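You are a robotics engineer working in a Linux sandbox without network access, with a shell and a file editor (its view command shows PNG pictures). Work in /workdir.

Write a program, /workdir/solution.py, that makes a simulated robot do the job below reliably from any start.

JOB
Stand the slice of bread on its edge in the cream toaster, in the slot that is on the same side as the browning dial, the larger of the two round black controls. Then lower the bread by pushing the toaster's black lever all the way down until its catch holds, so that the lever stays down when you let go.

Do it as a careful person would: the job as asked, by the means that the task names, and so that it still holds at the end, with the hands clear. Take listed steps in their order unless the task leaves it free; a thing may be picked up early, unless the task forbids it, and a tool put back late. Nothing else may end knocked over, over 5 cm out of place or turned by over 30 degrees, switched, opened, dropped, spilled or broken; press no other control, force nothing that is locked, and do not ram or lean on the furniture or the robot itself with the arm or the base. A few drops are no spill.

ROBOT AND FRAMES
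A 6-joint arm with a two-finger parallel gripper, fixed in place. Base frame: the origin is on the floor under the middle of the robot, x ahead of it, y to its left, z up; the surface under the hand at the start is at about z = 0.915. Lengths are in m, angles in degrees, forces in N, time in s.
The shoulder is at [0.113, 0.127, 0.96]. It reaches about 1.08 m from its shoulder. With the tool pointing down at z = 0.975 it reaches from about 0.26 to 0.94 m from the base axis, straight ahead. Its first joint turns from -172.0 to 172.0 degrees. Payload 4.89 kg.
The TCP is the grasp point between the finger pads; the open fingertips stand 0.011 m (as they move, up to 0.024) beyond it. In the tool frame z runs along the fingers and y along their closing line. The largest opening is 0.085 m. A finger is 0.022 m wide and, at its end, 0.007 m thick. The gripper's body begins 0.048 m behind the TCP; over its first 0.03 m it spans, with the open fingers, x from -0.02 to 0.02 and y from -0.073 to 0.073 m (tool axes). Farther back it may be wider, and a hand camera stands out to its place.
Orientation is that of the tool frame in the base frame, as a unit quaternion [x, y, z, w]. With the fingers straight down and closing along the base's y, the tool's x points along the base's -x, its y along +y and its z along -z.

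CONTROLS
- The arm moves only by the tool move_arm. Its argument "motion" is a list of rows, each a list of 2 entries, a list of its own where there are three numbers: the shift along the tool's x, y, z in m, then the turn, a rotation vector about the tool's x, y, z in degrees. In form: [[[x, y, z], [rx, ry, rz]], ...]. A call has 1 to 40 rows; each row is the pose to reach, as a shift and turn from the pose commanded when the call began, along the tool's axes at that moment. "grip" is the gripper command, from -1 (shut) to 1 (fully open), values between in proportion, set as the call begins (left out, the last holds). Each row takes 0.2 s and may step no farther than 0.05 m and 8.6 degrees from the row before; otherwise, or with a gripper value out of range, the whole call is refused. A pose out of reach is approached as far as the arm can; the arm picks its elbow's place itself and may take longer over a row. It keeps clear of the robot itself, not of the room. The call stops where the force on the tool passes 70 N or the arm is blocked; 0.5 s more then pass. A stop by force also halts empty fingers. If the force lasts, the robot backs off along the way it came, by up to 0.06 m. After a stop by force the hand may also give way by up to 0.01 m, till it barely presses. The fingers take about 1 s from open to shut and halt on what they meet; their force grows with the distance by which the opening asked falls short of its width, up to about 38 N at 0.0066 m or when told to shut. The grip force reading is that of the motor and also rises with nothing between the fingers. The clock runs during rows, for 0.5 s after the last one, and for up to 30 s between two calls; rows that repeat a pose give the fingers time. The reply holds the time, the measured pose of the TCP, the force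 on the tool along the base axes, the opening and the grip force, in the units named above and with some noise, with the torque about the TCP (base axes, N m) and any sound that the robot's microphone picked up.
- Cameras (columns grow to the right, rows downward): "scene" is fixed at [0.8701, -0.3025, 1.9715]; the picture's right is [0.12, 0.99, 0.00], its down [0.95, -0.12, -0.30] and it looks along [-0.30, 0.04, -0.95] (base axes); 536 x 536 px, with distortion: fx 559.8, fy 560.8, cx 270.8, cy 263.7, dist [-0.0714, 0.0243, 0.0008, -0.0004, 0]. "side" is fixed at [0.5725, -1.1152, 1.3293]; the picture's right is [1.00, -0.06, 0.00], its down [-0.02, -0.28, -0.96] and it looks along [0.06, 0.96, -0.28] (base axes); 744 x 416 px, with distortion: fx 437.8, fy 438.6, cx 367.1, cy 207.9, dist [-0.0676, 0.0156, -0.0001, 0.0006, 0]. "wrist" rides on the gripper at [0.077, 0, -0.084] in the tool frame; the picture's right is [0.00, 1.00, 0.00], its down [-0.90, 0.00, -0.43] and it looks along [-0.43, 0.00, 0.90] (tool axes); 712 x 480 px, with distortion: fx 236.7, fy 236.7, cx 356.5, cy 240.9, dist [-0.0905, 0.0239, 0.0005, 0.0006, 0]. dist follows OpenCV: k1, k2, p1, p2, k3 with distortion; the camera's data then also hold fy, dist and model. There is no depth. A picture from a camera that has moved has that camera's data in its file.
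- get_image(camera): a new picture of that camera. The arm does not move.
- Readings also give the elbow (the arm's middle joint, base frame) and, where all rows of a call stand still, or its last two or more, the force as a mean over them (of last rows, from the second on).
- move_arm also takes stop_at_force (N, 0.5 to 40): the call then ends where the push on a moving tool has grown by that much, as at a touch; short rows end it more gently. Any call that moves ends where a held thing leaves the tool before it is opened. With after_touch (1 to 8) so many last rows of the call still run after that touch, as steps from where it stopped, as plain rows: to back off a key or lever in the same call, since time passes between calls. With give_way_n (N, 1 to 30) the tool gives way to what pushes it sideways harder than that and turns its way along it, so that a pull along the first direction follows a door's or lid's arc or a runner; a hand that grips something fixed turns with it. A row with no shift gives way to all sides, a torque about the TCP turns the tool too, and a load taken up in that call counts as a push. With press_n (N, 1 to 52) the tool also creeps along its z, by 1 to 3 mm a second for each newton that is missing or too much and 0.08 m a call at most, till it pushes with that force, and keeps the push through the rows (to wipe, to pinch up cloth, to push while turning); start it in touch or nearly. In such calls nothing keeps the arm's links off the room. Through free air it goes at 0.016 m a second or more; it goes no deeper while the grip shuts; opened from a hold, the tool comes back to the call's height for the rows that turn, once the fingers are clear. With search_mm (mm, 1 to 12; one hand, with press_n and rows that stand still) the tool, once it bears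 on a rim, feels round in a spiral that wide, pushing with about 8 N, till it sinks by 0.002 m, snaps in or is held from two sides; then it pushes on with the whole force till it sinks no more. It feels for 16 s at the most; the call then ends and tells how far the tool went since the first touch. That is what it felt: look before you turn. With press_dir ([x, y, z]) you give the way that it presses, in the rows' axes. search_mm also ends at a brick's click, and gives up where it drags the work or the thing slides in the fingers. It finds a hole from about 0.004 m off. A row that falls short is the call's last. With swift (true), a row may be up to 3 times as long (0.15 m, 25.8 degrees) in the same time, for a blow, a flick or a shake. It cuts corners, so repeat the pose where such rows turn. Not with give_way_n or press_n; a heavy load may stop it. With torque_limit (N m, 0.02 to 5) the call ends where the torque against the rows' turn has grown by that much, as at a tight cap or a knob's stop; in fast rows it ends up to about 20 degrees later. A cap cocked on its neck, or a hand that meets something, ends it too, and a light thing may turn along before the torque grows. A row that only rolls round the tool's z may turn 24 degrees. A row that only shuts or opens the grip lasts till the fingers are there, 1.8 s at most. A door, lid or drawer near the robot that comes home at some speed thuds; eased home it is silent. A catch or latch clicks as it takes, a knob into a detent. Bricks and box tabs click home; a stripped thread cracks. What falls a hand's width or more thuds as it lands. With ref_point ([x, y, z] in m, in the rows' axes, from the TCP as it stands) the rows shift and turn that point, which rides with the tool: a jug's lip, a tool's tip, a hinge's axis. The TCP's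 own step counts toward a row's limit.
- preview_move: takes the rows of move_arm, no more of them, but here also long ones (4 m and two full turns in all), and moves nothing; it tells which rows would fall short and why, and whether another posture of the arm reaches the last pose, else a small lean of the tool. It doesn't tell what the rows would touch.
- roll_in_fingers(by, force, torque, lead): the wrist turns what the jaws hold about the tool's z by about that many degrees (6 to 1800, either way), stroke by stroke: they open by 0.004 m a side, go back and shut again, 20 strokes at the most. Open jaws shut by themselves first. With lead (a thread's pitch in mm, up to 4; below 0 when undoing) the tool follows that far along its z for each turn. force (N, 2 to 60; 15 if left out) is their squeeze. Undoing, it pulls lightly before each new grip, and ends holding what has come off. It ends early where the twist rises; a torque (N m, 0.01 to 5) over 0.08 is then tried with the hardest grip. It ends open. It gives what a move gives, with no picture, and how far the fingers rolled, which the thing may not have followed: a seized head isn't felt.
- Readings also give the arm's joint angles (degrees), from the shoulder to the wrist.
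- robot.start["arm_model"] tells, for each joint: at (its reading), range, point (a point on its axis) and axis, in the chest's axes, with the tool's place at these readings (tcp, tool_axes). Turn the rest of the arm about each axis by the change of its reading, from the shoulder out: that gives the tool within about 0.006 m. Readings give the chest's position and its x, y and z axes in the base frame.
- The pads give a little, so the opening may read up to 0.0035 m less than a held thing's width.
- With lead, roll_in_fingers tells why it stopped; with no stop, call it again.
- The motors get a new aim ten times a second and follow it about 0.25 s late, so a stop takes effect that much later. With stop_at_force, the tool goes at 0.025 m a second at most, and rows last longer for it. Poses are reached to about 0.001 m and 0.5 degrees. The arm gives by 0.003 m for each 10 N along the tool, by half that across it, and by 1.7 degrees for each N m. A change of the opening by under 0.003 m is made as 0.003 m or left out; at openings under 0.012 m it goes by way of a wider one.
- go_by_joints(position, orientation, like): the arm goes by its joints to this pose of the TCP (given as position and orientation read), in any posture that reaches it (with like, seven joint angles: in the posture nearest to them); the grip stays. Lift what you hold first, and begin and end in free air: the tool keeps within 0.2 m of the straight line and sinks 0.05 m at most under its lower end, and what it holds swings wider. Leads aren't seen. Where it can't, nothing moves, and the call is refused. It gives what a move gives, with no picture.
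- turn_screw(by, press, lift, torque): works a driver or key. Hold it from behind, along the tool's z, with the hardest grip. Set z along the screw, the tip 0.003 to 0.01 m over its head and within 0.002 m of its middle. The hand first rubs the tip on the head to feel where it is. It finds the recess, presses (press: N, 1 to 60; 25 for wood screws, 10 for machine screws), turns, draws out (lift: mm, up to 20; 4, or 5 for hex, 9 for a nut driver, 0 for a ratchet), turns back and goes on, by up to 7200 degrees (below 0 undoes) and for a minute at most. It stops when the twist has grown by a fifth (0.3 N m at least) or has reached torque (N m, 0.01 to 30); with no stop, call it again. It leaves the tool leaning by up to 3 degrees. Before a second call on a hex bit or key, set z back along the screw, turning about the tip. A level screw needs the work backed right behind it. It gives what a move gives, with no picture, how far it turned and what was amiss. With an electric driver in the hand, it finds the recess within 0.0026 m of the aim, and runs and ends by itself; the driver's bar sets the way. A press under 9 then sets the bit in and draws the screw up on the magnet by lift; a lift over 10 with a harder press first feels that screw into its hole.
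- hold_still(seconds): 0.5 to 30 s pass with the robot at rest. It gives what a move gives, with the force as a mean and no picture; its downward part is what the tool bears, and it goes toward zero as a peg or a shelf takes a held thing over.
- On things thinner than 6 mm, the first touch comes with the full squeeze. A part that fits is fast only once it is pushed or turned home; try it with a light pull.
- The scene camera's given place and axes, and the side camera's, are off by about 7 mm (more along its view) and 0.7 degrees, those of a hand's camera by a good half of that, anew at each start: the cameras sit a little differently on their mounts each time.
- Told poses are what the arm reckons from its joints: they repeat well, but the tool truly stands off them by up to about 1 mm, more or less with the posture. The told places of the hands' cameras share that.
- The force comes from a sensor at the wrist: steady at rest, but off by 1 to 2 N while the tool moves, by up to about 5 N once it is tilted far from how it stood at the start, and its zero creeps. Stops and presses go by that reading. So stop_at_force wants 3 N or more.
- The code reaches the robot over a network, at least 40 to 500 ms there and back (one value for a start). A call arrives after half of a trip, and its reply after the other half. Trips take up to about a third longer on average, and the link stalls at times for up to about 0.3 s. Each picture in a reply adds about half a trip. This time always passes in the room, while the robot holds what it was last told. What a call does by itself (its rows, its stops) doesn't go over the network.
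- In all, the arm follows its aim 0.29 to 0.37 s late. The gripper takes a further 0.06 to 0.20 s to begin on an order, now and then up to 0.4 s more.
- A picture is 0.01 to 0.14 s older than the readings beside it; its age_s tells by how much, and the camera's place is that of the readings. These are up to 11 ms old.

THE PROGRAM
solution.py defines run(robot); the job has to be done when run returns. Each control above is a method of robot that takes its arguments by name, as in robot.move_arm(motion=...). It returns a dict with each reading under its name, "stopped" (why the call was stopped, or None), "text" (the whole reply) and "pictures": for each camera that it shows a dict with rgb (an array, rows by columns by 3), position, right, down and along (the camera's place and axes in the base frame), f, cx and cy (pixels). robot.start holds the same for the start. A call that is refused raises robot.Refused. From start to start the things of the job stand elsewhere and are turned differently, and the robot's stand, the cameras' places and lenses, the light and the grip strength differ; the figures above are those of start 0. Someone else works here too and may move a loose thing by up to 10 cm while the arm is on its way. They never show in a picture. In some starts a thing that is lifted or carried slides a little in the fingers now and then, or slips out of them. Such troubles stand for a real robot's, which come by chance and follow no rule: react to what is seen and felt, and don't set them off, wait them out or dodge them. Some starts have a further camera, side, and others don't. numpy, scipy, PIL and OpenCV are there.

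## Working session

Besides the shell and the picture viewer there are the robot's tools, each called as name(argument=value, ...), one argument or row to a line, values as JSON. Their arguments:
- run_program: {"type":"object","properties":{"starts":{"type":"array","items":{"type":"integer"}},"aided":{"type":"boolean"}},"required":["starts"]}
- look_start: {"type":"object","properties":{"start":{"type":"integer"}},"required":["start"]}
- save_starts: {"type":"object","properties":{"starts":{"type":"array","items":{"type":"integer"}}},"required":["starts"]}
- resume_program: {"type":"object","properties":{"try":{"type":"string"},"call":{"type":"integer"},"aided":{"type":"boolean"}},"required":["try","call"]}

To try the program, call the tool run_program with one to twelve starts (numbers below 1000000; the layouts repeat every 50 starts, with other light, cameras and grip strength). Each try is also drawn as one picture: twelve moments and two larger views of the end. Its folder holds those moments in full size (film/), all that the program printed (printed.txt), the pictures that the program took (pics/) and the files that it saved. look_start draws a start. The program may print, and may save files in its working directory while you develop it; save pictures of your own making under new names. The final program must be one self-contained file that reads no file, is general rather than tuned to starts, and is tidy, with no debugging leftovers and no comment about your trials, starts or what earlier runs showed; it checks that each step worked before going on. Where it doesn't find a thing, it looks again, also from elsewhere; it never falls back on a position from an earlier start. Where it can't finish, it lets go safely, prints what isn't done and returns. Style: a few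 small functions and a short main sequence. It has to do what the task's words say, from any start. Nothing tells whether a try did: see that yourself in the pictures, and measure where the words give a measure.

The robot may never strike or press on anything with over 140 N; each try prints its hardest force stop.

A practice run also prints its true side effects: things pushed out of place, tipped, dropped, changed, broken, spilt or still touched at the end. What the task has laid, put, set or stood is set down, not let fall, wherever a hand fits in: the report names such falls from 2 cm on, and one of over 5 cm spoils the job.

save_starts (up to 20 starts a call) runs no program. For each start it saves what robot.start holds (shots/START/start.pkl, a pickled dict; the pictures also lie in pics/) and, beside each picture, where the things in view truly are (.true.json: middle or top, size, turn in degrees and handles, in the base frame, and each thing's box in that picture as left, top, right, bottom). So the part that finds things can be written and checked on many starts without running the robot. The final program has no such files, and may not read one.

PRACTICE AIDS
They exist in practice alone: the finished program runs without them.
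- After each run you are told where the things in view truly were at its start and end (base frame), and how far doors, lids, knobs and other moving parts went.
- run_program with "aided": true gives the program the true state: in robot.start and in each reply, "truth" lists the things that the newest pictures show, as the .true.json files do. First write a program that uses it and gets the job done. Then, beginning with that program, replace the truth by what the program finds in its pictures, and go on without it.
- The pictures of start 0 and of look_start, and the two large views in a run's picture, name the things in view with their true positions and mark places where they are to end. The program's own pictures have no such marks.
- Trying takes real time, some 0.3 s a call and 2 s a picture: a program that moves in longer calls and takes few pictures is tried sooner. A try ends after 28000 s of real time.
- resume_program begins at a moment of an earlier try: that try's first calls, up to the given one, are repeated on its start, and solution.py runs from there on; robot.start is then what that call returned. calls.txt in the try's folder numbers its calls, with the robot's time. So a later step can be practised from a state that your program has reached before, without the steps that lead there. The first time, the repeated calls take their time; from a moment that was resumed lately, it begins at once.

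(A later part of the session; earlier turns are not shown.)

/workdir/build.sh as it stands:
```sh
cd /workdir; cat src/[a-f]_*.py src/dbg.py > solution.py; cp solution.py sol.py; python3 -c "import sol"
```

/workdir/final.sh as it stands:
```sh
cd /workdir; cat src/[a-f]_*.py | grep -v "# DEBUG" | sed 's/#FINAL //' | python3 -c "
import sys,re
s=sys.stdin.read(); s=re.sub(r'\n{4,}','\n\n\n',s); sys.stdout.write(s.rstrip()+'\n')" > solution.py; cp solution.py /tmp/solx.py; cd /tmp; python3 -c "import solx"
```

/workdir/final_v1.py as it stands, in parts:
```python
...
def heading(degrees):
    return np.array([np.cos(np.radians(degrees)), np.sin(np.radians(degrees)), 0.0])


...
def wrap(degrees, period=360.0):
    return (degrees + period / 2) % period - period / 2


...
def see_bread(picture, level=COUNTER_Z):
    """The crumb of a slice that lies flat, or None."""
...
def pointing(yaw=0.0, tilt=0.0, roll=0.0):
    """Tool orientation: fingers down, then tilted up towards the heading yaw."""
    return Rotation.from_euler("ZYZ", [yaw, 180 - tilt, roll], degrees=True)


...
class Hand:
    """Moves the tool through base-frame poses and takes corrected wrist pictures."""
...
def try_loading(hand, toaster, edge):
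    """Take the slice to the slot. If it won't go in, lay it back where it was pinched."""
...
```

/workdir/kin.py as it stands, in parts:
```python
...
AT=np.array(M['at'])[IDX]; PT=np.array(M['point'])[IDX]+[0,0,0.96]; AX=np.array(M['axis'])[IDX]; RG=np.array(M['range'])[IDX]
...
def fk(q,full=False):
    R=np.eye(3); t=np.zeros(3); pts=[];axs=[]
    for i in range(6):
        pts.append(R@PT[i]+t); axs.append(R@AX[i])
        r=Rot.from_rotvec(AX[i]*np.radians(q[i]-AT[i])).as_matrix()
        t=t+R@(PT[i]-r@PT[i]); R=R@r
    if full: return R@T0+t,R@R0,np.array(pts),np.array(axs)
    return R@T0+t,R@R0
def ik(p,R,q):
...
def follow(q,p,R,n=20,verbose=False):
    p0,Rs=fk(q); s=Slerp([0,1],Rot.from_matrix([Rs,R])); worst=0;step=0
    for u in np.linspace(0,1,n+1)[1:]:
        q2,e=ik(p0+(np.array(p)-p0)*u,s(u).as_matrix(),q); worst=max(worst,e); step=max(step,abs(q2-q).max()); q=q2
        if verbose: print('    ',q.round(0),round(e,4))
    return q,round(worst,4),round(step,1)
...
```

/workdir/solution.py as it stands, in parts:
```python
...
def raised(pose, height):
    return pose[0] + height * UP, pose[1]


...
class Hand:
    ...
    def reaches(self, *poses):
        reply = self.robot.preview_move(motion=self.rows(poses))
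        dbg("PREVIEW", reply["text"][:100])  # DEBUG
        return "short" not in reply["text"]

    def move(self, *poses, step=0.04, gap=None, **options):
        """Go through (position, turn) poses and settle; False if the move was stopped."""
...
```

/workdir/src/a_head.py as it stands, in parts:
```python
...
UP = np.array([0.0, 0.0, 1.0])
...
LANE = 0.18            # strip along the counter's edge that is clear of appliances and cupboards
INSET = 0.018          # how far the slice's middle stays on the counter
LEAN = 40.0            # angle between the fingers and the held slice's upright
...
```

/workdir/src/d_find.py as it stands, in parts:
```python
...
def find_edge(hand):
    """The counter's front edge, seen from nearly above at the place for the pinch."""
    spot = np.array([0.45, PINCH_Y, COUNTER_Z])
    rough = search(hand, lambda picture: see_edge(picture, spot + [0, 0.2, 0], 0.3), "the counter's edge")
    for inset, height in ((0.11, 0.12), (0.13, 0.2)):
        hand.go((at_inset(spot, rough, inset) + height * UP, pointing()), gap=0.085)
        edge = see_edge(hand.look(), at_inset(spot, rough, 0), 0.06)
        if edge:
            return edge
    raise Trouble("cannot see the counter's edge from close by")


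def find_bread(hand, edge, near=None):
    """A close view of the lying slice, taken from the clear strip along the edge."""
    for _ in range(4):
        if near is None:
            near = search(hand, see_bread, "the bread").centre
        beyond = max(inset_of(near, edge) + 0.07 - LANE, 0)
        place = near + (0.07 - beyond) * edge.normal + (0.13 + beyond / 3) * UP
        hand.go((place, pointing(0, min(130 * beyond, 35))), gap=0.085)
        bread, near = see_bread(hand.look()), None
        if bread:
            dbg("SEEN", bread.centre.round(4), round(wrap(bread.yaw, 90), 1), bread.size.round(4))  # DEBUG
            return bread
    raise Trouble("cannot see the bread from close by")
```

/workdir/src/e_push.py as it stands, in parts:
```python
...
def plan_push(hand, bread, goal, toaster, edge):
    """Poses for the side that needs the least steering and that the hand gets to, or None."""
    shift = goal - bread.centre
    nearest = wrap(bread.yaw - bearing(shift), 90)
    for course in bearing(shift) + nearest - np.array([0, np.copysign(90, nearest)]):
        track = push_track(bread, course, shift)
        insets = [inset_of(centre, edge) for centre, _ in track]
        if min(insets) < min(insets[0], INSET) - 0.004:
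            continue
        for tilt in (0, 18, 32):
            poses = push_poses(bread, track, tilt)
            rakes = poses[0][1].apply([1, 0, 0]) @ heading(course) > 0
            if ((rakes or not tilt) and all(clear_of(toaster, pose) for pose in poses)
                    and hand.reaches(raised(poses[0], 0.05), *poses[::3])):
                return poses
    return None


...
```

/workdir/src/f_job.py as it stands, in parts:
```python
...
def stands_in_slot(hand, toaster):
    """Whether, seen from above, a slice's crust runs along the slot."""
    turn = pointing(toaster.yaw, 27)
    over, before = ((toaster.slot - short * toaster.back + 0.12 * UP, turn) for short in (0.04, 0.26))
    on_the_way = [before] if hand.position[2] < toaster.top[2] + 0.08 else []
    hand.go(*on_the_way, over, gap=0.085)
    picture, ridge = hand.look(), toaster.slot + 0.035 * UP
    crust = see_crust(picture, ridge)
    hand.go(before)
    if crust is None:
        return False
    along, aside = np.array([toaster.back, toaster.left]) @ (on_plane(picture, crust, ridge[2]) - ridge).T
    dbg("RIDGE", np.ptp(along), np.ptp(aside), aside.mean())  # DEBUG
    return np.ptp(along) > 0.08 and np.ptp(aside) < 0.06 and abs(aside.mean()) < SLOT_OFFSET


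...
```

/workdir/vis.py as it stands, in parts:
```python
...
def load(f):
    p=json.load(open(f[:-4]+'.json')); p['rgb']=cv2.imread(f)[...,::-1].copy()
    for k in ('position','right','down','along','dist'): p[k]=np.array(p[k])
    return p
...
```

```bash
cd /workdir && nproc && cat > fuzz.py <<'E'
import sys,importlib.util,numpy as np,glob,json,traceback,collections
from types import SimpleNamespace as NS
from multiprocessing import Pool
from scipy.spatial.transform import Rotation as Rot
import kin
from vis import load
spec=importlib.util.spec_from_file_location('s',sys.argv[1]); s=importlib.util.module_from_spec(spec); spec.loader.exec_module(s)
b0=s.see_bread(load('/workdir/runs/024_start32/pics/030_wrist.png'))
SHAPE=Rot.from_euler('z',-b0.yaw,degrees=True).apply(b0.points-b0.centre)
class R:
    class Refused(Exception): pass
    def __init__(r):
        r.q=kin.AT.copy(); r.start=r.read(); r.short=[]
    def read(r,text=''):
        p,M=kin.fk(r.q); return dict(position=p,orientation=Rot.from_matrix(M).as_quat(),stopped=None,text=text,finger_gap=0.01,gripper_force=1.0,pictures={'wrist':None})
    def go(r,motion,sub):
        p,M=kin.fk(r.q); q=r.q
        for sh,rv in motion:
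            P=p+M@np.array(sh); Q=M@Rot.from_rotvec(rv,degrees=True).as_matrix()
            if sub: q,e,_=kin.follow(q,P,Q,3); q,e=kin.ik(P,Q,q)
            else: q,e=kin.ik(P,Q,q)
            if e>0.0005 or q[2]<MARGIN[sub]: return q,False
        return q,True
    def move_arm(r,motion,**k):
        r.q,ok=r.go(motion,0)
        if not ok: r.short.append(([f.name for f in traceback.extract_stack() if f.filename.endswith(sys.argv[1]) and f.name not in('move','go','shift')][-1],r.q.round(0).tolist()))
        return r.read()
    def hold_still(r,seconds): return r.read()
    def preview_move(r,motion): return r.read('' if r.go(motion,1)[1] else 'short')
MARGIN=[2.5,2.5]
push0,track0,drag0=s.push,s.push_track,s.drag
def trial(seed):
    g=np.random.default_rng(seed)
    tx,ty=g.choice([0.817,0.867,0.917]),g.choice([-0.21,-0.26,-0.31])
    toaster=NS(top=np.array([tx,ty,1.107]),yaw=0.,back=s.heading(0),left=s.heading(90)); toaster.slot=toaster.top-0.028*toaster.left
    edge=NS(normal=s.heading(0),level=tx-0.432)
    def free(c): return c[0]>edge.level+0.06 and (c[1]<ty-0.145 or c[0]<tx-0.235)
    while True:
        c=np.array([tx+g.uniform(-0.33,-0.15),ty+g.uniform(-0.32,-0.1),0.928])
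        if free(c): break
    B=NS(c=c,yaw=g.uniform(0,360),n=0,log=[],moveat=g.choice([-1,0,0,1,2]))
    def shove():
        if B.n==B.moveat:
            for _ in range(50):
                c=B.c+g.uniform(0.04,0.1)*s.heading(g.uniform(0,360))
                if free(c): B.c=c; B.yaw+=g.uniform(-20,20); break
    shove()
    def bread(*a,**k): return NS(centre=B.c.copy(),yaw=B.yaw,points=B.c+Rot.from_euler('z',B.yaw,degrees=True).apply(SHAPE))
    s.see_bread=bread; s.search=bread; s.still_there=lambda *a:True; s.Hand.look=lambda *a:None
    def track(*a): B.t=track0(*a); return B.t
    def push(*a):
        B.log.append(('p',B.c[:2].round(3).tolist(),round(s.wrap(B.yaw,90))))
        push0(*a); B.c=B.t[-1][0]+np.r_[g.normal(0,0.0015,2),0]; B.yaw+=B.t[-1][1]-B.t[0][1]+g.normal(0,1.5); B.n+=1; shove()
    def drag(h,b,shift):
        B.log.append(('d',B.c[:2].round(3).tolist(),round(s.wrap(B.yaw,90))))
        drag0(h,b,shift); n=np.linalg.norm(shift); B.c=B.c+shift*min(1,0.12/n); B.yaw+=g.normal(0,5); B.n+=1
    s.push_track,s.push,s.drag=track,push,drag
    s.insert=lambda *a:True; s.pinch=lambda h:True
    r=R(); h=s.Hand(r)
    h.go((np.array([edge.level+0.08,-0.6,1.035]),s.pointing()))
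    res='ok'
    try: s.try_loading(h,toaster,edge)
    except s.Trouble as t: res=str(t)[:22]+':'+[f.name for f in traceback.extract_tb(t.__traceback__) if f.name!='go'][-1]
    return seed,res,round(tx,3),ty,B.log,B.c[:2].round(3).tolist(),r.short,int(B.moveat)
if __name__=='__main__':
    with Pool() as p: out=p.map(trial,range(int(sys.argv[2])))
    print(collections.Counter(o[1] for o in out)); print('steps',sorted(collections.Counter(len(o[4]) for o in out).items()), 'drags',sum(any(l[0]=='d' for l in o[4]) for o in out))
    print('shorts',collections.Counter(x[0] for o in out for x in o[6]))
    for o in [o for o in out if o[1]!='ok' or o[6]][:int(sys.argv[3])]: print(o)
E
export OMP_NUM_THREADS=1; time python3 fuzz.py final_v1.py 300 14 | cut -c1-260
```

```text
2
Counter({'ok': 239, 'the arm did not get to:push': 57, 'the arm did not get to:find_bread': 4})
steps [(0, 4), (1, 18), (2, 181), (3, 88), (4, 9)] drags 39
shorts Counter({'push': 57, 'let_go': 14, 'find_bread': 4})
(4, 'ok', np.float64(0.917), np.float64(-0.31), [('d', [0.699, -0.475], 16), ('p', [0.632, -0.574], 8)], [0.503, -0.574], [('let_go', [-37.0, 57.0, 2.0, 81.0, 67.0, -30.0])], 0)
(5, 'the arm did not get to:push', np.float64(0.917), np.float64(-0.31), [('p', [0.732, -0.517], 13), ('p', [0.613, -0.597], 34)], [0.613, -0.597], [('push', [-54.0, 65.0, 2.0, 65.0, 90.0, -85.0])], 2)
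(7, 'the arm did not get to:push', np.float64(0.917), np.float64(-0.26), [('d', [0.748, -0.409], -9), ('p', [0.68, -0.508], -14), ('p', [0.576, -0.571], -36)], [0.576, -0.571], [('push', [-54.0, 68.0, 2.0, 62.0, 90.0, -18.0])], -1)
(8, 'the arm did not get to:push', np.float64(0.917), np.float64(-0.21), [('p', [0.765, -0.46], 14), ('p', [0.563, -0.589], 34)], [0.563, -0.589], [('push', [-54.0, 64.0, 2.0, 66.0, 90.0, -5.0])], 1)
(10, 'ok', np.float64(0.917), np.float64(-0.31), [('p', [0.624, -0.448], -36), ('p', [0.649, -0.601], -2), ('p', [0.563, -0.526], 9)], [0.503, -0.525], [('let_go', [-37.0, 57.0, 2.0, 82.0, 67.0, -30.0])], 2)
(13, 'ok', np.float64(0.917), np.float64(-0.31), [('p', [0.634, -0.613], -19), ('p', [0.556, -0.563], 13)], [0.5, -0.562], [('let_go', [-37.0, 50.0, 5.0, 89.0, 67.0, -30.0])], 1)
(15, 'the arm did not get to:push', np.float64(0.917), np.float64(-0.31), [('p', [0.724, -0.602], 10), ('p', [0.613, -0.599], -2)], [0.613, -0.599], [('push', [-54.0, 64.0, 2.0, 66.0, 90.0, -52.0])], 0)
(17, 'ok', np.float64(0.917), np.float64(-0.31), [('p', [0.616, -0.507], 43), ('p', [0.634, -0.601], -2)], [0.503, -0.601], [('let_go', [-37.0, 52.0, 2.0, 88.0, 67.0, -30.0])], -1)
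(18, 'the arm did not get to:push', np.float64(0.917), np.float64(-0.26), [('p', [0.716, -0.518], 30), ('p', [0.616, -0.6], 40)], [0.616, -0.6], [('push', [-54.0, 65.0, 2.0, 65.0, 90.0, -87.0])], 2)
(29, 'the arm did not get to:push', np.float64(0.917), np.float64(-0.21), [('p', [0.646, -0.39], 1), ('p', [0.616, -0.601], -9)], [0.616, -0.601], [('push', [-54.0, 64.0, 2.0, 66.0, 90.0, -49.0])], 0)
(33, 'the arm did not get to:push', np.float64(0.917), np.float64(-0.26), [('p', [0.633, -0.45], 39), ('p', [0.597, -0.595], -6)], [0.597, -0.595], [('push', [-54.0, 64.0, 2.0, 66.0, 90.0, -47.0])], 2)
(39, 'the arm did not get to:push', np.float64(0.917), np.float64(-0.26), [('p', [0.684, -0.55], 20), ('p', [0.566, -0.681], -41)], [0.566, -0.681], [('push', [-54.0, 64.0, 2.0, 66.0, 90.0, 66.0])], 1)
(50, 'the arm did not get to:push', np.float64(0.917), np.float64(-0.31), [('p', [0.737, -0.509], -10), ('p', [0.602, -0.582], 38)], [0.602, -0.582], [('push', [-54.0, 65.0, 2.0, 65.0, 90.0, -84.0])], 2)
(52, 'the arm did not get to:push', np.float64(0.917), np.float64(-0.26), [('p', [0.612, -0.407], -17), ('p', [0.611, -0.599], 0)], [0.611, -0.599], [('push', [-54.0, 65.0, 2.0, 65.0, 90.0, -54.0])], 0)
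real	0m22.341s
user	0m43.426s
sys	0m0.103s
```

View /workdir/runs/024_start36/film.png

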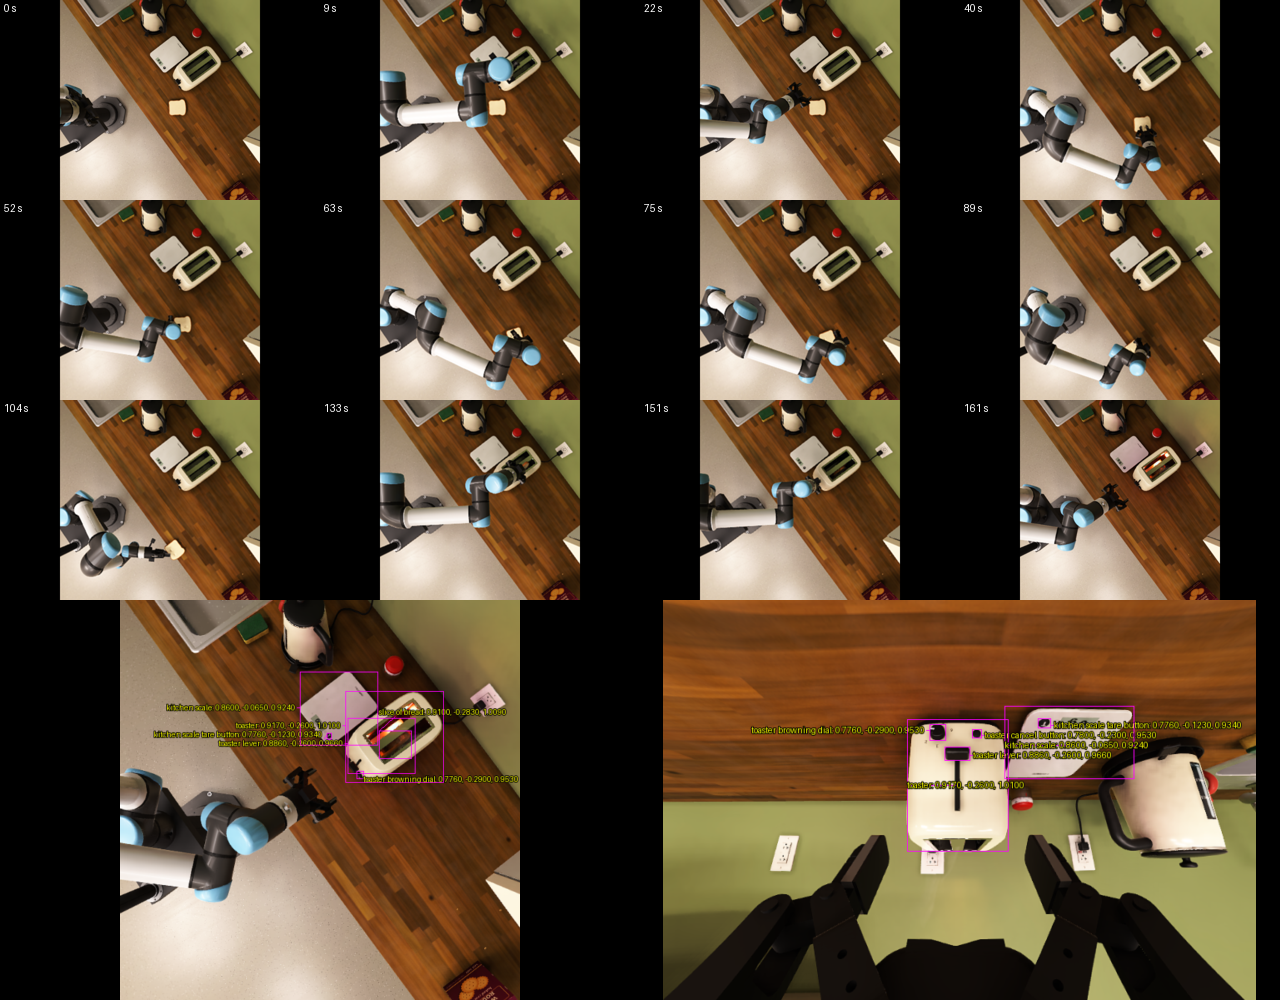

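```bash
cd /workdir && python3 - <<'E'
from ed import sub
import inspect,ed; print(inspect.getsource(ed))
E
python3 - <<'E'
import re
def sub(f,a,b):
    s=open(f).read(); assert s.count(a)==1,(f,a,s.count(a)); open(f,'w').write(s.replace(a,b))
sub('/workdir/src/a_head.py','INSET = 0.018 ','EASY_REACH = 0.84      # within this radius the raised hand can turn freely\nINSET = 0.018 ')
sub('/workdir/src/d_find.py','''(0.13 + beyond / 3) * UP
''','''(0.13 + beyond / 3) * UP
        place[:2] *= min(EASY_REACH / np.linalg.norm(place[:2]), 1)
''')
sub('/workdir/src/e_push.py','hand.reaches(raised(poses[0], 0.05), *poses[::3])','hand.reaches(*[raised(pose, 0.06) for pose in poses[::3]])')
sub('/workdir/fuzz.py','''        r.q,ok=r.go(motion,0)
''','''        r.lo=999; r.q,ok=r.go(motion,0)
        fn=[f.name for f in traceback.extract_stack() if f.filename.endswith(sys.argv[1]) and f.name not in('move','go','shift')]
        if fn: r.low[fn[-1]]=min(r.low.get(fn[-1],999),round(float(r.lo),1))
''')
sub('/workdir/fuzz.py','r.short=[]','r.short=[]; r.low={}; r.lo=999')
sub('/workdir/fuzz.py','            if e>0.0005','            r.lo=min(r.lo,q[2])\n            if e>0.0005')
sub('/workdir/fuzz.py','int(B.moveat)\n','int(B.moveat),r.low\n')
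sub('/workdir/fuzz.py',"round(tx,3),ty,","float(tx),float(ty),")
sub('/workdir/fuzz.py',"    print('shorts'","    print({k:np.percentile([o[-1][k] for o in out if k in o[-1]],[0,1,10]).round(1).tolist() for k in set(k for o in out for k in o[-1])})\n    print('shorts'")
sub('/workdir/fuzz.py',"s.insert=lambda *a:True","s.insert=lambda h,m,t:h.move(s.raised(m,-0.07))")
E
sh final.sh; export OMP_NUM_THREADS=1; time python3 fuzz.py solution.py 1200 20 | cut -c1-300
```

```text
def sub(f,a,b):
    s=open(f).read(); assert s.count(a)==1,(f,a,s.count(a)); open(f,'w').write(s.replace(a,b))

Counter({'ok': 1200})
steps [(1, 83), (2, 691), (3, 388), (4, 35), (5, 3)] drags 124
{'drag': [28.2, 29.0, 38.5], 'find_bread': [25.1, 30.1, 40.1], 'push': [10.5, 12.4, 20.4], 'let_go': [40.9, 41.3, 42.6], 'try_loading': [35.2, 35.6, 37.1], 'set_gap': [47.4, 47.7, 48.6], 'carry': [26.2, 26.8, 28.8]}
shorts Counter()
real	1m34.832s
user	3m7.154s
sys	0m0.497s
```

```bash
cd /workdir && sed -n 326,342p solution.py; cat > fuzz2.py <<'E'
import sys; sys.argv=['x','solution.py']
from fuzz import *
for tx in (0.767,0.817,0.867,0.917,0.93):
  for ty in (-0.16,-0.21,-0.26,-0.31,-0.33):
    toaster=NS(top=np.array([tx,ty,1.107]),yaw=0.,back=s.heading(0),left=s.heading(90)); toaster.slot=toaster.top-0.028*toaster.left
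    edge=NS(normal=s.heading(0),level=tx-0.432)
    r=R(); h=s.Hand(r); s.Hand.look=lambda *a:None
    s.see_plate=lambda p:NS(centre=toaster.top+[0.012,-0.005,0],yaw=0.)
    s.fit_plate=lambda v:(toaster,np.zeros(6))
    def nth(n,val):
        c=[0]
        def f(*a):
            c[0]+=1; return val if c[0] in n else None
        return f
    out=[]
    def t(f,*a):
        try: f(*a)
        except s.Trouble as e: out.append((f.__name__,str(e)))
    t(s.survey_toaster,h)
    ctl=NS(handle=toaster.top-[0.154,0,0.038],dial_side=-1)
    s.see_controls=nth([3],ctl); t(s.find_controls,h,toaster)
    s.see_edge=nth([4,6],edge); t(s.find_edge,h)
    s.see_crust=lambda *a:None; t(s.stands_in_slot,h,toaster)
    s.see_controls=lambda *a:ctl; t(s.latch_lever,h,toaster)
    print(tx,ty,r.low,[o for o in out if 'stay' not in o[1]])
E
python3 fuzz2.py; grep -h "" /dev/null; python3 - <<'E'
import glob,json,collections
c=collections.Counter()
for d in glob.glob('/workdir/shots/*'):
    for f in glob.glob(d+'/**/*scene*.true.json',recursive=True):
        j=json.load(open(f)); j=j if isinstance(j,list) else j.get('things',j)
        for t in j:
            if t['name']=='toaster lever': c[tuple(t['centre'][:2])]+=1
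print(c)
E
```

```text
    hand.mount_error = np.zeros(6)
    for _ in range(3):
        rough = search(hand, see_plate, "the toaster")
        views = []
        for short, height, tilt, roll in ((0.08, 0.095, 25, 0), (0.12, 0.12, 15, 90), (0.12, 0.09, 40, 180)):
            place = rough.centre - short * heading(rough.yaw) + height * UP
            hand.go((place, pointing(rough.yaw, tilt, roll)), gap=0.085)
            picture = hand.look()
            views.append((picture, see_plate(picture)))
        hand.go((place - 0.1 * heading(rough.yaw), pointing(rough.yaw, 35, 90)),
                (place - 0.15 * heading(rough.yaw), pointing(rough.yaw, 35)))
        views = [view for view in views if view[1]]
        if len(views) > 1 and np.ptp([plate.centre for _, plate in views], axis=0).max() < 0.03:
            toaster, hand.mount_error = fit_plate(views)
            return toaster
    raise Trouble("cannot see the toaster's slots clearly")

0.767 -0.16 {'survey_toaster': 73.5, 'find_controls': 107.8, 'search': 54.3, 'find_edge': 53.7, 'stands_in_slot': 60.9, 'latch_lever': 101.7} []
0.767 -0.21 {'survey_toaster': 70.5, 'find_controls': 104.7, 'search': 54.3, 'find_edge': 53.7, 'stands_in_slot': 60.6, 'latch_lever': 99.0} []
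0.767 -0.26 {'survey_toaster': 66.7, 'find_controls': 100.9, 'search': 54.3, 'find_edge': 53.7, 'stands_in_slot': 60.3, 'latch_lever': 95.6} []
0.767 -0.31 {'survey_toaster': 61.9, 'find_controls': 96.5, 'search': 54.3, 'find_edge': 53.7, 'stands_in_slot': 59.9, 'latch_lever': 91.4} []
0.767 -0.33 {'survey_toaster': 59.7, 'find_controls': 94.5, 'search': 54.3, 'find_edge': 53.7, 'stands_in_slot': 58.5, 'latch_lever': 89.6} []
0.817 -0.16 {'survey_toaster': 65.0, 'find_controls': 103.4, 'search': 54.3, 'find_edge': 45.3, 'stands_in_slot': 53.5, 'latch_lever': 95.0} []
0.817 -0.21 {'survey_toaster': 61.8, 'find_controls': 100.3, 'search': 54.3, 'find_edge': 45.3, 'stands_in_slot': 53.3, 'latch_lever': 92.3} []
0.817 -0.26 {'survey_toaster': 57.6, 'find_controls': 96.6, 'search': 54.3, 'find_edge': 45.3, 'stands_in_slot': 52.9, 'latch_lever': 88.8} []
0.817 -0.31 {'survey_toaster': 52.3, 'find_controls': 92.1, 'search': 54.3, 'find_edge': 45.3, 'stands_in_slot': 50.6, 'latch_lever': 84.6} []
0.817 -0.33 {'survey_toaster': 49.8, 'find_controls': 90.1, 'search': 54.3, 'find_edge': 45.3, 'stands_in_slot': 47.8, 'latch_lever': 82.7} []
0.867 -0.16 {'survey_toaster': 54.8, 'find_controls': 98.1, 'search': 54.3, 'find_edge': 34.1, 'stands_in_slot': 44.3, 'latch_lever': 87.4} []
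0.867 -0.21 {'survey_toaster': 51.2, 'find_controls': 95.1, 'search': 54.3, 'find_edge': 34.1, 'stands_in_slot': 44.0, 'latch_lever': 84.7} []
0.867 -0.26 {'survey_toaster': 46.4, 'find_controls': 91.3, 'search': 54.3, 'find_edge': 34.1, 'stands_in_slot': 43.6, 'latch_lever': 81.2} []
0.867 -0.31 {'survey_toaster': 39.9, 'find_controls': 86.8, 'search': 54.3, 'find_edge': 34.1, 'stands_in_slot': 37.1, 'latch_lever': 76.9} []
0.867 -0.33 {'survey_toaster': 36.8, 'find_controls': 84.7, 'search': 54.3, 'find_edge': 34.1, 'stands_in_slot': 33.4, 'latch_lever': 74.9} []
0.917 -0.16 {'survey_toaster': 41.8, 'find_controls': 92.0, 'search': 54.3, 'find_edge': 14.8, 'stands_in_slot': 31.6, 'latch_lever': 78.9} []
0.917 -0.21 {'survey_toaster': 37.2, 'find_controls': 88.9, 'search': 54.3, 'find_edge': 14.8, 'stands_in_slot': 31.2, 'latch_lever': 76.1} []
0.917 -0.26 {'survey_toaster': 30.7, 'find_controls': 85.1, 'search': 54.3, 'find_edge': 14.8, 'stands_in_slot': 26.8, 'latch_lever': 72.4} []
0.917 -0.31 {'survey_toaster': 20.4, 'find_controls': 80.5, 'search': 54.3, 'find_edge': 14.8, 'stands_in_slot': 12.5, 'latch_lever': 67.9} []
0.917 -0.33 {'survey_toaster': 13.7, 'find_controls': 41.7, 'search': 54.3, 'find_edge': 14.8, 'stands_in_slot': 2.0, 'latch_lever': 65.8} [('stands_in_slot', 'the arm did not get to its aim (None)')]
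0.93 -0.16 {'survey_toaster': 37.6, 'find_controls': 90.2, 'search': 54.3, 'find_edge': 2.0, 'stands_in_slot': 28.4, 'latch_lever': 76.5} [('find_edge', 'the arm did not get to its aim (None)')]
0.93 -0.21 {'survey_toaster': 32.6, 'find_controls': 87.1, 'search': 54.3, 'find_edge': 2.0, 'stands_in_slot': 27.9, 'latch_lever': 73.7} [('find_edge', 'the arm did not get to its aim (None)')]
0.93 -0.26 {'survey_toaster': 25.0, 'find_controls': 83.3, 'search': 54.3, 'find_edge': 2.0, 'stands_in_slot': 19.7, 'latch_lever': 70.0} [('find_edge', 'the arm did not get to its aim (None)')]
0.93 -0.31 {'survey_toaster': 10.3, 'find_controls': 41.7, 'search': 54.3, 'find_edge': 2.0, 'stands_in_slot': 2.0, 'latch_lever': 65.3} [('find_edge', 'the arm did not get to its aim (None)'), ('stands_in_slot', 'the arm did not get to its aim (None)')]
0.93 -0.33 {'survey_toaster': 2.0, 'find_controls': 30.0, 'search': 54.3, 'find_edge': 2.0, 'stands_in_slot': 2.0, 'latch_lever': 63.2} [('survey_toaster', 'the arm did not get to its aim (None)'), ('find_edge', 'the arm did not get to its aim (None)'), ('stands_in_slot', 'the arm did not get to its aim (None)')]
Counter({(0.786, -0.26): 9, (0.836, -0.26): 6, (0.836, -0.21): 3, (0.786, -0.31): 3, (0.786, -0.21): 3, (0.886, -0.31): 3, (0.836, -0.31): 2, (0.886, -0.21): 1})
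```

```bash
cd /workdir && python3 - <<'E'
from ed import sub
sub('src/d_find.py','((0.08, 0.095, 25, 0), (0.12, 0.12, 15, 90), (0.12, 0.09, 40, 180))','((0.09, 0.095, 27, 0), (0.125, 0.12, 20, 90), (0.12, 0.09, 40, 180))')
sub('src/d_find.py','((0.11, 0.12), (0.13, 0.2))','((0.11, 0.12), (0.1, 0.18))')
sub('src/f_job.py','turn = pointing(toaster.yaw, 27)','turn = pointing(toaster.yaw, 29)')
sub('src/f_job.py','for short in (0.04, 0.26))','for short in (0.05, 0.26))')
sub('fuzz2.py','(0.767,0.817,0.867,0.917,0.93)','(0.817,0.917,0.93)')
E
sh final.sh; python3 fuzz2.py; sh build.sh; grep -l "0.886" /dev/null; python3 - <<'E'
import glob,json
for d in sorted(glob.glob('/workdir/shots/*')):
    for f in glob.glob(d+'/**/*scene*.true.json',recursive=True):
        j=json.load(open(f)); j=j if isinstance(j,list) else j.get('things',j)
        T={t['name']:t['centre'] for t in j}
        if T['toaster lever'][0]>0.88: print(d,T['toaster lever'],T.get('slice of bread'))
E
cat summ.py
```

```text
0.817 -0.16 {'survey_toaster': 71.4, 'find_controls': 104.7, 'search': 54.3, 'find_edge': 54.0, 'stands_in_slot': 60.8, 'latch_lever': 95.0} []
0.817 -0.21 {'survey_toaster': 68.4, 'find_controls': 101.6, 'search': 54.3, 'find_edge': 54.0, 'stands_in_slot': 60.5, 'latch_lever': 92.3} []
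0.817 -0.26 {'survey_toaster': 64.5, 'find_controls': 97.8, 'search': 54.3, 'find_edge': 54.0, 'stands_in_slot': 60.1, 'latch_lever': 88.8} []
0.817 -0.31 {'survey_toaster': 59.5, 'find_controls': 93.3, 'search': 54.3, 'find_edge': 54.0, 'stands_in_slot': 55.5, 'latch_lever': 84.6} []
0.817 -0.33 {'survey_toaster': 57.2, 'find_controls': 91.3, 'search': 54.3, 'find_edge': 54.0, 'stands_in_slot': 52.9, 'latch_lever': 82.7} []
0.917 -0.16 {'survey_toaster': 51.2, 'find_controls': 93.4, 'search': 54.3, 'find_edge': 33.3, 'stands_in_slot': 43.1, 'latch_lever': 78.9} []
0.917 -0.21 {'survey_toaster': 47.4, 'find_controls': 90.3, 'search': 54.3, 'find_edge': 33.3, 'stands_in_slot': 41.8, 'latch_lever': 76.1} []
0.917 -0.26 {'survey_toaster': 42.2, 'find_controls': 86.5, 'search': 54.3, 'find_edge': 33.3, 'stands_in_slot': 35.4, 'latch_lever': 72.4} []
0.917 -0.31 {'survey_toaster': 35.1, 'find_controls': 81.9, 'search': 54.3, 'find_edge': 33.3, 'stands_in_slot': 26.0, 'latch_lever': 67.9} []
0.917 -0.33 {'survey_toaster': 31.5, 'find_controls': 79.8, 'search': 54.3, 'find_edge': 33.3, 'stands_in_slot': 20.6, 'latch_lever': 65.8} []
0.93 -0.16 {'survey_toaster': 47.8, 'find_controls': 91.6, 'search': 54.3, 'find_edge': 29.4, 'stands_in_slot': 40.0, 'latch_lever': 76.5} []
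0.93 -0.21 {'survey_toaster': 43.8, 'find_controls': 88.6, 'search': 54.3, 'find_edge': 29.4, 'stands_in_slot': 37.6, 'latch_lever': 73.7} []
0.93 -0.26 {'survey_toaster': 38.2, 'find_controls': 84.7, 'search': 54.3, 'find_edge': 29.4, 'stands_in_slot': 30.3, 'latch_lever': 70.0} []
0.93 -0.31 {'survey_toaster': 30.3, 'find_controls': 80.1, 'search': 54.3, 'find_edge': 29.4, 'stands_in_slot': 18.8, 'latch_lever': 65.3} []
0.93 -0.33 {'survey_toaster': 26.1, 'find_controls': 78.1, 'search': 54.3, 'find_edge': 29.4, 'stands_in_slot': 10.3, 'latch_lever': 63.2} []
import sys,re,glob,numpy as np
np.set_printoptions(suppress=True,linewidth=200)
for d in sorted(glob.glob(f'runs/{sys.argv[1]}_start*'),key=lambda s:int(s.split('start')[1])):
    L=open(d+'/log.txt').read().splitlines(); pos=None; out=[]; 
    for l in L:
        m=re.match(r'mv t=(\S+) \[(.*?)\].* gap (\S+) (\S+)(.*)',l)
        if m:
            pos=np.array(m[2].split(),float); gap=float(m[3])
            if 'stopped' in m[5] and gap>0: out.append('STOP@'+m[1])
        elif 'TRUE' in l and pos is not None and 0.001<gap<0.012 and pos[0]>0.78:
            c=np.array(eval(l[l.index('['):l.index(']')+1])); k=np.array(eval(l[l.index('[['):])); k=k[np.argsort(k[:,0])]
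            y=round((pos[1]+0.288)/0.05)*0.05-0.288
            out+=['%s n/f %.1f %.1f'%(((c-pos)*1000).round(0)[::2] if pos[2]>1.22 else '',(k[:2,1].mean()-y)*1000,(k[2:,1].mean()-y)*1000)]
        elif l.startswith(('squeeze','off')): out.append(l.replace('squeeze','sq'))
        elif l.startswith('FIT'): out.append('fit'+l.split(']')[1])
        elif l.startswith('RIDGE'): out.append(np.array(l.split()[1:],float).round(3))
        elif l.startswith('THERE') and int(l.split()[1])>0.005*int(l.split()[2]): out.append(l)
    print(d[9:],*out)Traceback (most recent call last):
  File "<stdin>", line 5, in <module>
KeyError: 'centre'
```

```bash
cd /workdir && python3 - <<'E'
import glob,json
for d in sorted(glob.glob('/workdir/shots/*')):
    for f in glob.glob(d+'/**/*scene*.true.json',recursive=True):
        j=json.load(open(f)); j=j if isinstance(j,list) else j.get('things',j)
        T={t['name']:t.get('centre') for t in j}
        if T['toaster lever'][0]>0.88: print(d,T['toaster lever'],T.get('slice of bread'))
E
```

```text
/workdir/shots/11 [0.886, -0.21, 1.041] [0.68, -0.442, 0.922]
/workdir/shots/15 [0.886, -0.31, 1.041] [0.652, -0.577, 0.922]
/workdir/shots/16 [0.886, -0.31, 1.041] [0.807, -0.588, 0.922]
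/workdir/shots/28 [0.886, -0.31, 1.041] [0.599, -0.462, 0.922]
```

run_program(
  starts=[32,82,115,116,128,136,111,134],
  aided=true,
)

```text
start 32: the program ran to its end; ended at 136 s after 66 calls; force stops 0; side effects: none; picture: runs/026_start32/film.png
truly, at the start (base frame, m): slice of bread middle [0.701, -0.548, 0.922]; right toaster slot top [0.917, -0.288, 1.035], turned 0.0 degrees; toaster lever middle [0.886, -0.26, 1.041], slid to -0.0 (shut 0.0, open 0.076)
truly, at the end (base frame, m): slice of bread middle [0.91, -0.283, 1.009]; right toaster slot top [0.917, -0.288, 0.96], turned 0.0 degrees; toaster lever middle [0.886, -0.26, 0.966], slid to 0.0754 (shut 0.0, open 0.076); toaster browning dial middle [0.776, -0.29, 0.953], turned to 100.0 degrees (shut 0.0, open 250.0); toaster cancel button middle [0.78, -0.23, 0.953], slid to -0.0 (shut 0.0, open 0.002); kitchen scale tare button middle [0.776, -0.123, 0.934], slid to -0.0 (shut 0.0, open 0.002); toaster middle [0.917, -0.26, 1.01], turned -90.0 degrees; kitchen scale middle [0.86, -0.065, 0.924], turned -88.0 degrees; left top drawer middle [0.753, -0.021, 0.79], slid to 0.0 (shut 0.0, open 0.48)
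truly, parts that move: toaster lever slides from 0 (shut) to 76 (open) mm: -0 at the start, -0 to 75.8 on the way, 75.4 at the end; toaster browning dial turns from 0 (shut) to 250 (open) degrees: 100 at the start, 100 to 100 on the way, 100 at the end; kitchen scale tare button slides from 0 (shut) to 2 (open) mm: -0 at the start, -0 to -0 on the way, -0 at the end; dial turns from 0 (shut) to 355 (open) degrees: 0 at the start, 0 to 0 on the way, 0 at the end; kettle lid turns from 0 (shut) to 82 (open) degrees: -0 at the start, -0 to -0 on the way, -0 at the end; toaster cancel button slides from 0 (shut) to 2 (open) mm: -0 at the start, -0 to -0 on the way, -0 at the end; kettle switch turns from 0 (shut) to 14 (open) degrees: 0 at the start, 0 to 0 on the way, 0 at the end; left top drawer slides from 0 (shut) to 480 (open) mm: 0 at the start, 0 to 0 on the way, 0 at the end
Done: the bread stands in the dial-side slot and the lever is latched.

start 82: the program ran to its end; ended at 109 s after 66 calls; force stops 0; side effects: none; picture: runs/026_start82/film.png
truly, at the start (base frame, m): slice of bread middle [0.701, -0.548, 0.922]; right toaster slot top [0.917, -0.288, 1.035], turned 0.0 degrees; toaster lever middle [0.886, -0.26, 1.041], slid to -0.0 (shut 0.0, open 0.076)
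truly, at the end (base frame, m): slice of bread middle [0.913, -0.282, 1.01]; right toaster slot top [0.917, -0.288, 0.96], turned 0.0 degrees; toaster lever middle [0.886, -0.26, 0.966], slid to 0.0754 (shut 0.0, open 0.076); toaster browning dial middle [0.776, -0.29, 0.953], turned to 100.0 degrees (shut 0.0, open 250.0); toaster cancel button middle [0.78, -0.23, 0.953], slid to -0.0 (shut 0.0, open 0.002); kitchen scale tare button middle [0.776, -0.123, 0.934], slid to -0.0 (shut 0.0, open 0.002); toaster middle [0.917, -0.26, 1.01], turned -90.0 degrees; kitchen scale middle [0.86, -0.065, 0.924], turned -88.0 degrees; left top drawer middle [0.753, -0.021, 0.79], slid to 0.0 (shut 0.0, open 0.48)
truly, parts that move: toaster lever slides from 0 (shut) to 76 (open) mm: -0 at the start, -0 to 75.7 on the way, 75.4 at the end; toaster browning dial turns from 0 (shut) to 250 (open) degrees: 100 at the start, 100 to 100 on the way, 100 at the end; toaster cancel button slides from 0 (shut) to 2 (open) mm: -0 at the start, -0 to -0 on the way, -0 at the end; kitchen scale tare button slides from 0 (shut) to 2 (open) mm: -0 at the start, -0 to -0 on the way, -0 at the end; dial turns from 0 (shut) to 355 (open) degrees: 0 at the start, 0 to 0 on the way, 0 at the end; left top drawer slides from 0 (shut) to 480 (open) mm: 0 at the start, 0 to 0 on the way, 0 at the end; kettle switch turns from 0 (shut) to 14 (open) degrees: 0 at the start, 0 to 0 on the way, 0 at the end; dishwasher door turns from 0 (shut) to 89 (open) degrees: -0 at the start, -0 to -0 on the way, -0 at the end
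Done: the bread stands in the dial-side slot and the lever is latched.

start 115: the program ran to its end; ended at 105 s after 56 calls; force stops 0; side effects: none; picture: runs/026_start115/film.png
truly, at the start (base frame, m): slice of bread middle [0.652, -0.577, 0.922]; right toaster slot top [0.917, -0.338, 1.035], turned 0.0 degrees; toaster lever middle [0.886, -0.31, 1.041], slid to -0.0 (shut 0.0, open 0.076)
truly, at the end (base frame, m): slice of bread middle [0.916, -0.337, 1.015]; toaster lever middle [0.886, -0.31, 0.966], slid to 0.0754 (shut 0.0, open 0.076); toaster browning dial middle [0.776, -0.34, 0.953], turned to 100.0 degrees (shut 0.0, open 250.0); toaster cancel button middle [0.78, -0.28, 0.953], slid to -0.0 (shut 0.0, open 0.002); kitchen scale tare button middle [0.776, -0.173, 0.934], slid to -0.0 (shut 0.0, open 0.002); toaster middle [0.917, -0.31, 1.01], turned -90.0 degrees; kitchen scale middle [0.86, -0.115, 0.924], turned -88.0 degrees
truly, parts that move: toaster lever slides from 0 (shut) to 76 (open) mm: -0 at the start, -0 to 75.8 on the way, 75.4 at the end; toaster browning dial turns from 0 (shut) to 250 (open) degrees: 100 at the start, 100 to 100 on the way, 100 at the end; kitchen scale tare button slides from 0 (shut) to 2 (open) mm: -0 at the start, -0 to -0 on the way, -0 at the end; dial turns from 0 (shut) to 355 (open) degrees: 0 at the start, 0 to 0 on the way, 0 at the end; toaster cancel button slides from 0 (shut) to 2 (open) mm: -0 at the start, -0 to -0 on the way, -0 at the end; kettle switch turns from 0 (shut) to 14 (open) degrees: 0 at the start, 0 to 0 on the way, 0 at the end; dishwasher heat dry button slides from 0 (shut) to 2 (open) mm: -0 at the start, -0 to -0 on the way, -0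 at the end; dishwasher normal button slides from 0 (shut) to 2 (open) mm: -0 at the start, -0 to -0 on the way, -0 at the end
Done: the bread stands in the dial-side slot and the lever is latched.

start 116: the program ran to its end; ended at 113 s after 77 calls; force stops 0; side effects: none; picture: runs/026_start116/film.png
truly, at the start (base frame, m): slice of bread middle [0.807, -0.588, 0.922]; right toaster slot top [0.917, -0.338, 1.035], turned 0.0 degrees; toaster lever middle [0.886, -0.31, 1.041], slid to -0.0 (shut 0.0, open 0.076)
truly, at the end (base frame, m): slice of bread middle [0.912, -0.336, 1.01]; toaster lever middle [0.886, -0.31, 0.966], slid to 0.0754 (shut 0.0, open 0.076); toaster browning dial middle [0.776, -0.34, 0.953], turned to 100.0 degrees (shut 0.0, open 250.0); toaster cancel button middle [0.78, -0.28, 0.953], slid to -0.0 (shut 0.0, open 0.002); kitchen scale tare button middle [0.776, -0.173, 0.934], slid to -0.0 (shut 0.0, open 0.002); toaster middle [0.917, -0.31, 1.01], turned -90.0 degrees; kitchen scale middle [0.86, -0.115, 0.924], turned -88.0 degrees; left top drawer middle [0.753, -0.071, 0.79], slid to 0.0 (shut 0.0, open 0.48)
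truly, parts that move: toaster lever slides from 0 (shut) to 76 (open) mm: -0 at the start, -0 to 75.7 on the way, 75.4 at the end; toaster cancel button slides from 0 (shut) to 2 (open) mm: -0 at the start, -0 to -0 on the way, -0 at the end; toaster browning dial turns from 0 (shut) to 250 (open) degrees: 100 at the start, 100 to 100 on the way, 100 at the end; kitchen scale tare button slides from 0 (shut) to 2 (open) mm: -0 at the start, -0 to -0 on the way, -0 at the end; dial turns from 0 (shut) to 355 (open) degrees: 0 at the start, 0 to 0 on the way, 0 at the end; left top drawer slides from 0 (shut) to 480 (open) mm: 0 at the start, 0 to 0 on the way, 0 at the end; kettle switch turns from 0 (shut) to 14 (open) degrees: 0 at the start, 0 to 0 on the way, 0 at the end; dishwasher heat dry button slides from 0 (shut) to 2 (open) mm: -0 at the start, -0 to -0 on the way, -0 at the end
Done: the bread stands in the dial-side slot and the lever is latched.

start 128: the program ran to its end; ended at 131 s after 66 calls; force stops 0; side effects: none; picture: runs/026_start128/film.png
truly, at the start (base frame, m): slice of bread middle [0.599, -0.462, 0.922]; right toaster slot top [0.917, -0.338, 1.035], turned 0.0 degrees; toaster lever middle [0.886, -0.31, 1.041], slid to -0.0 (shut 0.0, open 0.076)
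truly, at the end (base frame, m): slice of bread middle [0.916, -0.333, 1.015]; toaster lever middle [0.886, -0.31, 0.966], slid to 0.0754 (shut 0.0, open 0.076); toaster browning dial middle [0.776, -0.34, 0.953], turned to 100.0 degrees (shut 0.0, open 250.0); toaster cancel button middle [0.78, -0.28, 0.953], slid to -0.0 (shut 0.0, open 0.002); kitchen scale tare button middle [0.776, -0.173, 0.934], slid to -0.0 (shut 0.0, open 0.002); toaster middle [0.917, -0.31, 1.01], turned -90.0 degrees; kitchen scale middle [0.86, -0.115, 0.924], turned -88.0 degrees
truly, parts that move: toaster lever slides from 0 (shut) to 76 (open) mm: -0 at the start, -0 to 75.7 on the way, 75.4 at the end; toaster browning dial turns from 0 (shut) to 250 (open) degrees: 100 at the start, 100 to 100 on the way, 100 at the end; kitchen scale tare button slides from 0 (shut) to 2 (open) mm: -0 at the start, -0 to -0 on the way, -0 at the end; dial turns from 0 (shut) to 355 (open) degrees: 0 at the start, 0 to 0 on the way, 0 at the end; toaster cancel button slides from 0 (shut) to 2 (open) mm: -0 at the start, -0 to -0 on the way, -0 at the end; kettle switch turns from 0 (shut) to 14 (open) degrees: 0 at the start, 0 to 0 on the way, 0 at the end; dishwasher heat dry button slides from 0 (shut) to 2 (open) mm: -0 at the start, -0 to -0 on the way, -0 at the end; dishwasher normal button slides from 0 (shut) to 2 (open) mm: -0 at the start, -0 to -0 on the way, -0 at the end
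Done: the bread stands in the dial-side slot and the lever is latched.

start 136: the program ran to its end; ended at 149 s after 83 calls; force stops 0; side effects: none; picture: runs/026_start136/film.png
truly, at the start (base frame, m): slice of bread middle [0.687, -0.388, 0.922]; right toaster slot top [0.917, -0.288, 1.035], turned 0.0 degrees; toaster lever middle [0.886, -0.26, 1.041], slid to -0.0 (shut 0.0, open 0.076)
truly, at the end (base frame, m): slice of bread middle [0.913, -0.283, 1.009]; toaster lever middle [0.886, -0.26, 0.966], slid to 0.0754 (shut 0.0, open 0.076); toaster browning dial middle [0.777, -0.29, 0.953], turned to 100.0 degrees (shut 0.0, open 250.0); toaster cancel button middle [0.78, -0.23, 0.953], slid to -0.0 (shut 0.0, open 0.002); kitchen scale tare button middle [0.776, -0.123, 0.934], slid to -0.0 (shut 0.0, open 0.002); toaster middle [0.917, -0.26, 1.01], turned -90.0 degrees; kitchen scale middle [0.86, -0.065, 0.924], turned -88.0 degrees; left top drawer middle [0.753, -0.021, 0.79], slid to 0.0 (shut 0.0, open 0.48)
truly, parts that move: toaster lever slides from 0 (shut) to 76 (open) mm: -0 at the start, -0 to 75.7 on the way, 75.4 at the end; toaster cancel button slides from 0 (shut) to 2 (open) mm: -0 at the start, -0 to -0 on the way, -0 at the end; toaster browning dial turns from 0 (shut) to 250 (open) degrees: 100 at the start, 100 to 100 on the way, 100 at the end; kitchen scale tare button slides from 0 (shut) to 2 (open) mm: -0 at the start, -0 to -0 on the way, -0 at the end; dial turns from 0 (shut) to 355 (open) degrees: 0 at the start, 0 to 0 on the way, 0 at the end; left top drawer slides from 0 (shut) to 480 (open) mm: 0 at the start, 0 to 0 on the way, 0 at the end; kettle switch turns from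 0 (shut) to 14 (open) degrees: 0 at the start, 0 to 0 on the way, 0 at the end; dishwasher door turns from 0 (shut) to 89 (open) degrees: -0 at the start, -0 to -0 on the way, -0 at the end
Done: the bread stands in the dial-side slot and the lever is latched.

start 111: the program ran to its end; ended at 126 s after 81 calls; force stops 0; side effects: none; picture: runs/026_start111/film.png
truly, at the start (base frame, m): slice of bread middle [0.68, -0.442, 0.922]; right toaster slot top [0.917, -0.238, 1.035], turned 0.0 degrees; toaster lever middle [0.886, -0.21, 1.041], slid to -0.0 (shut 0.0, open 0.076)
truly, at the end (base frame, m): slice of bread middle [0.922, -0.244, 1.009]; toaster lever middle [0.886, -0.21, 0.966], slid to 0.0754 (shut 0.0, open 0.076); toaster browning dial middle [0.777, -0.24, 0.953], turned to 100.0 degrees (shut 0.0, open 250.0); toaster cancel button middle [0.78, -0.18, 0.953], slid to -0.0 (shut 0.0, open 0.002); kitchen scale tare button middle [0.776, -0.073, 0.934], slid to -0.0 (shut 0.0, open 0.002); toaster middle [0.917, -0.21, 1.01], turned -90.0 degrees; kitchen scale middle [0.86, -0.015, 0.924], turned -88.0 degrees; left top drawer middle [0.753, 0.029, 0.79], slid to 0.0 (shut 0.0, open 0.48)
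truly, parts that move: toaster lever slides from 0 (shut) to 76 (open) mm: -0 at the start, -0 to 75.7 on the way, 75.4 at the end; toaster browning dial turns from 0 (shut) to 250 (open) degrees: 100 at the start, 100 to 100 on the way, 100 at the end; kitchen scale tare button slides from 0 (shut) to 2 (open) mm: -0 at the start, -0 to -0 on the way, -0 at the end; dial turns from 0 (shut) to 355 (open) degrees: 0 at the start, 0 to 0 on the way, 0 at the end; toaster cancel button slides from 0 (shut) to 2 (open) mm: -0 at the start, -0 to -0 on the way, -0 at the end; left top drawer slides from 0 (shut) to 480 (open) mm: 0 at the start, 0 to 0 on the way, 0 at the end; kettle switch turns from 0 (shut) to 14 (open) degrees: 0 at the start, 0 to 0 on the way, 0 at the end; cracker box flap turns from 0 (shut) to 190 (open) degrees: -0 at the start, -0 to -0 on the way, -0 at the end
Done: the bread stands in the dial-side slot and the lever is latched.

start 134: the program ran to its end; ended at 131 s after 65 calls; force stops 0; side effects: none; picture: runs/026_start134/film.png
truly, at the start (base frame, m): slice of bread middle [0.54, -0.383, 0.922]; right toaster slot top [0.817, -0.288, 1.035], turned 0.0 degrees; toaster lever middle [0.786, -0.26, 1.041], slid to -0.0 (shut 0.0, open 0.076)
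truly, at the end (base frame, m): slice of bread middle [0.816, -0.283, 1.014]; toaster lever middle [0.786, -0.26, 0.966], slid to 0.0754 (shut 0.0, open 0.076); toaster browning dial middle [0.677, -0.29, 0.953], turned to 100.0 degrees (shut 0.0, open 250.0); toaster cancel button middle [0.68, -0.23, 0.953], slid to -0.0 (shut 0.0, open 0.002); kitchen scale tare button middle [0.676, -0.123, 0.934], slid to -0.0 (shut 0.0, open 0.002); toaster middle [0.817, -0.26, 1.01], turned -90.0 degrees; kitchen scale middle [0.76, -0.065, 0.924], turned -88.0 degrees; left top drawer middle [0.653, -0.021, 0.79], slid to 0.0 (shut 0.0, open 0.48)
truly, parts that move: toaster lever slides from 0 (shut) to 76 (open) mm: -0 at the start, -0 to 75.7 on the way, 75.4 at the end; toaster cancel button slides from 0 (shut) to 2 (open) mm: -0 at the start, -0 to -0 on the way, -0 at the end; toaster browning dial turns from 0 (shut) to 250 (open) degrees: 100 at the start, 100 to 100 on the way, 100 at the end; kitchen scale tare button slides from 0 (shut) to 2 (open) mm: -0 at the start, -0 to -0 on the way, -0 at the end; dial turns from 0 (shut) to 355 (open) degrees: 0 at the start, 0 to 0 on the way, 0 at the end; kettle lid turns from 0 (shut) to 82 (open) degrees: -0 at the start, -0 to -0 on the way, -0 at the end; left top drawer slides from 0 (shut) to 480 (open) mm: 0 at the start, 0 to 0 on the way, 0 at the end; kettle switch turns from 0 (shut) to 14 (open) degrees: 0 at the start, 0 to 0 on the way, 0 at the end
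Done: the bread stands in the dial-side slot and the lever is latched.
```

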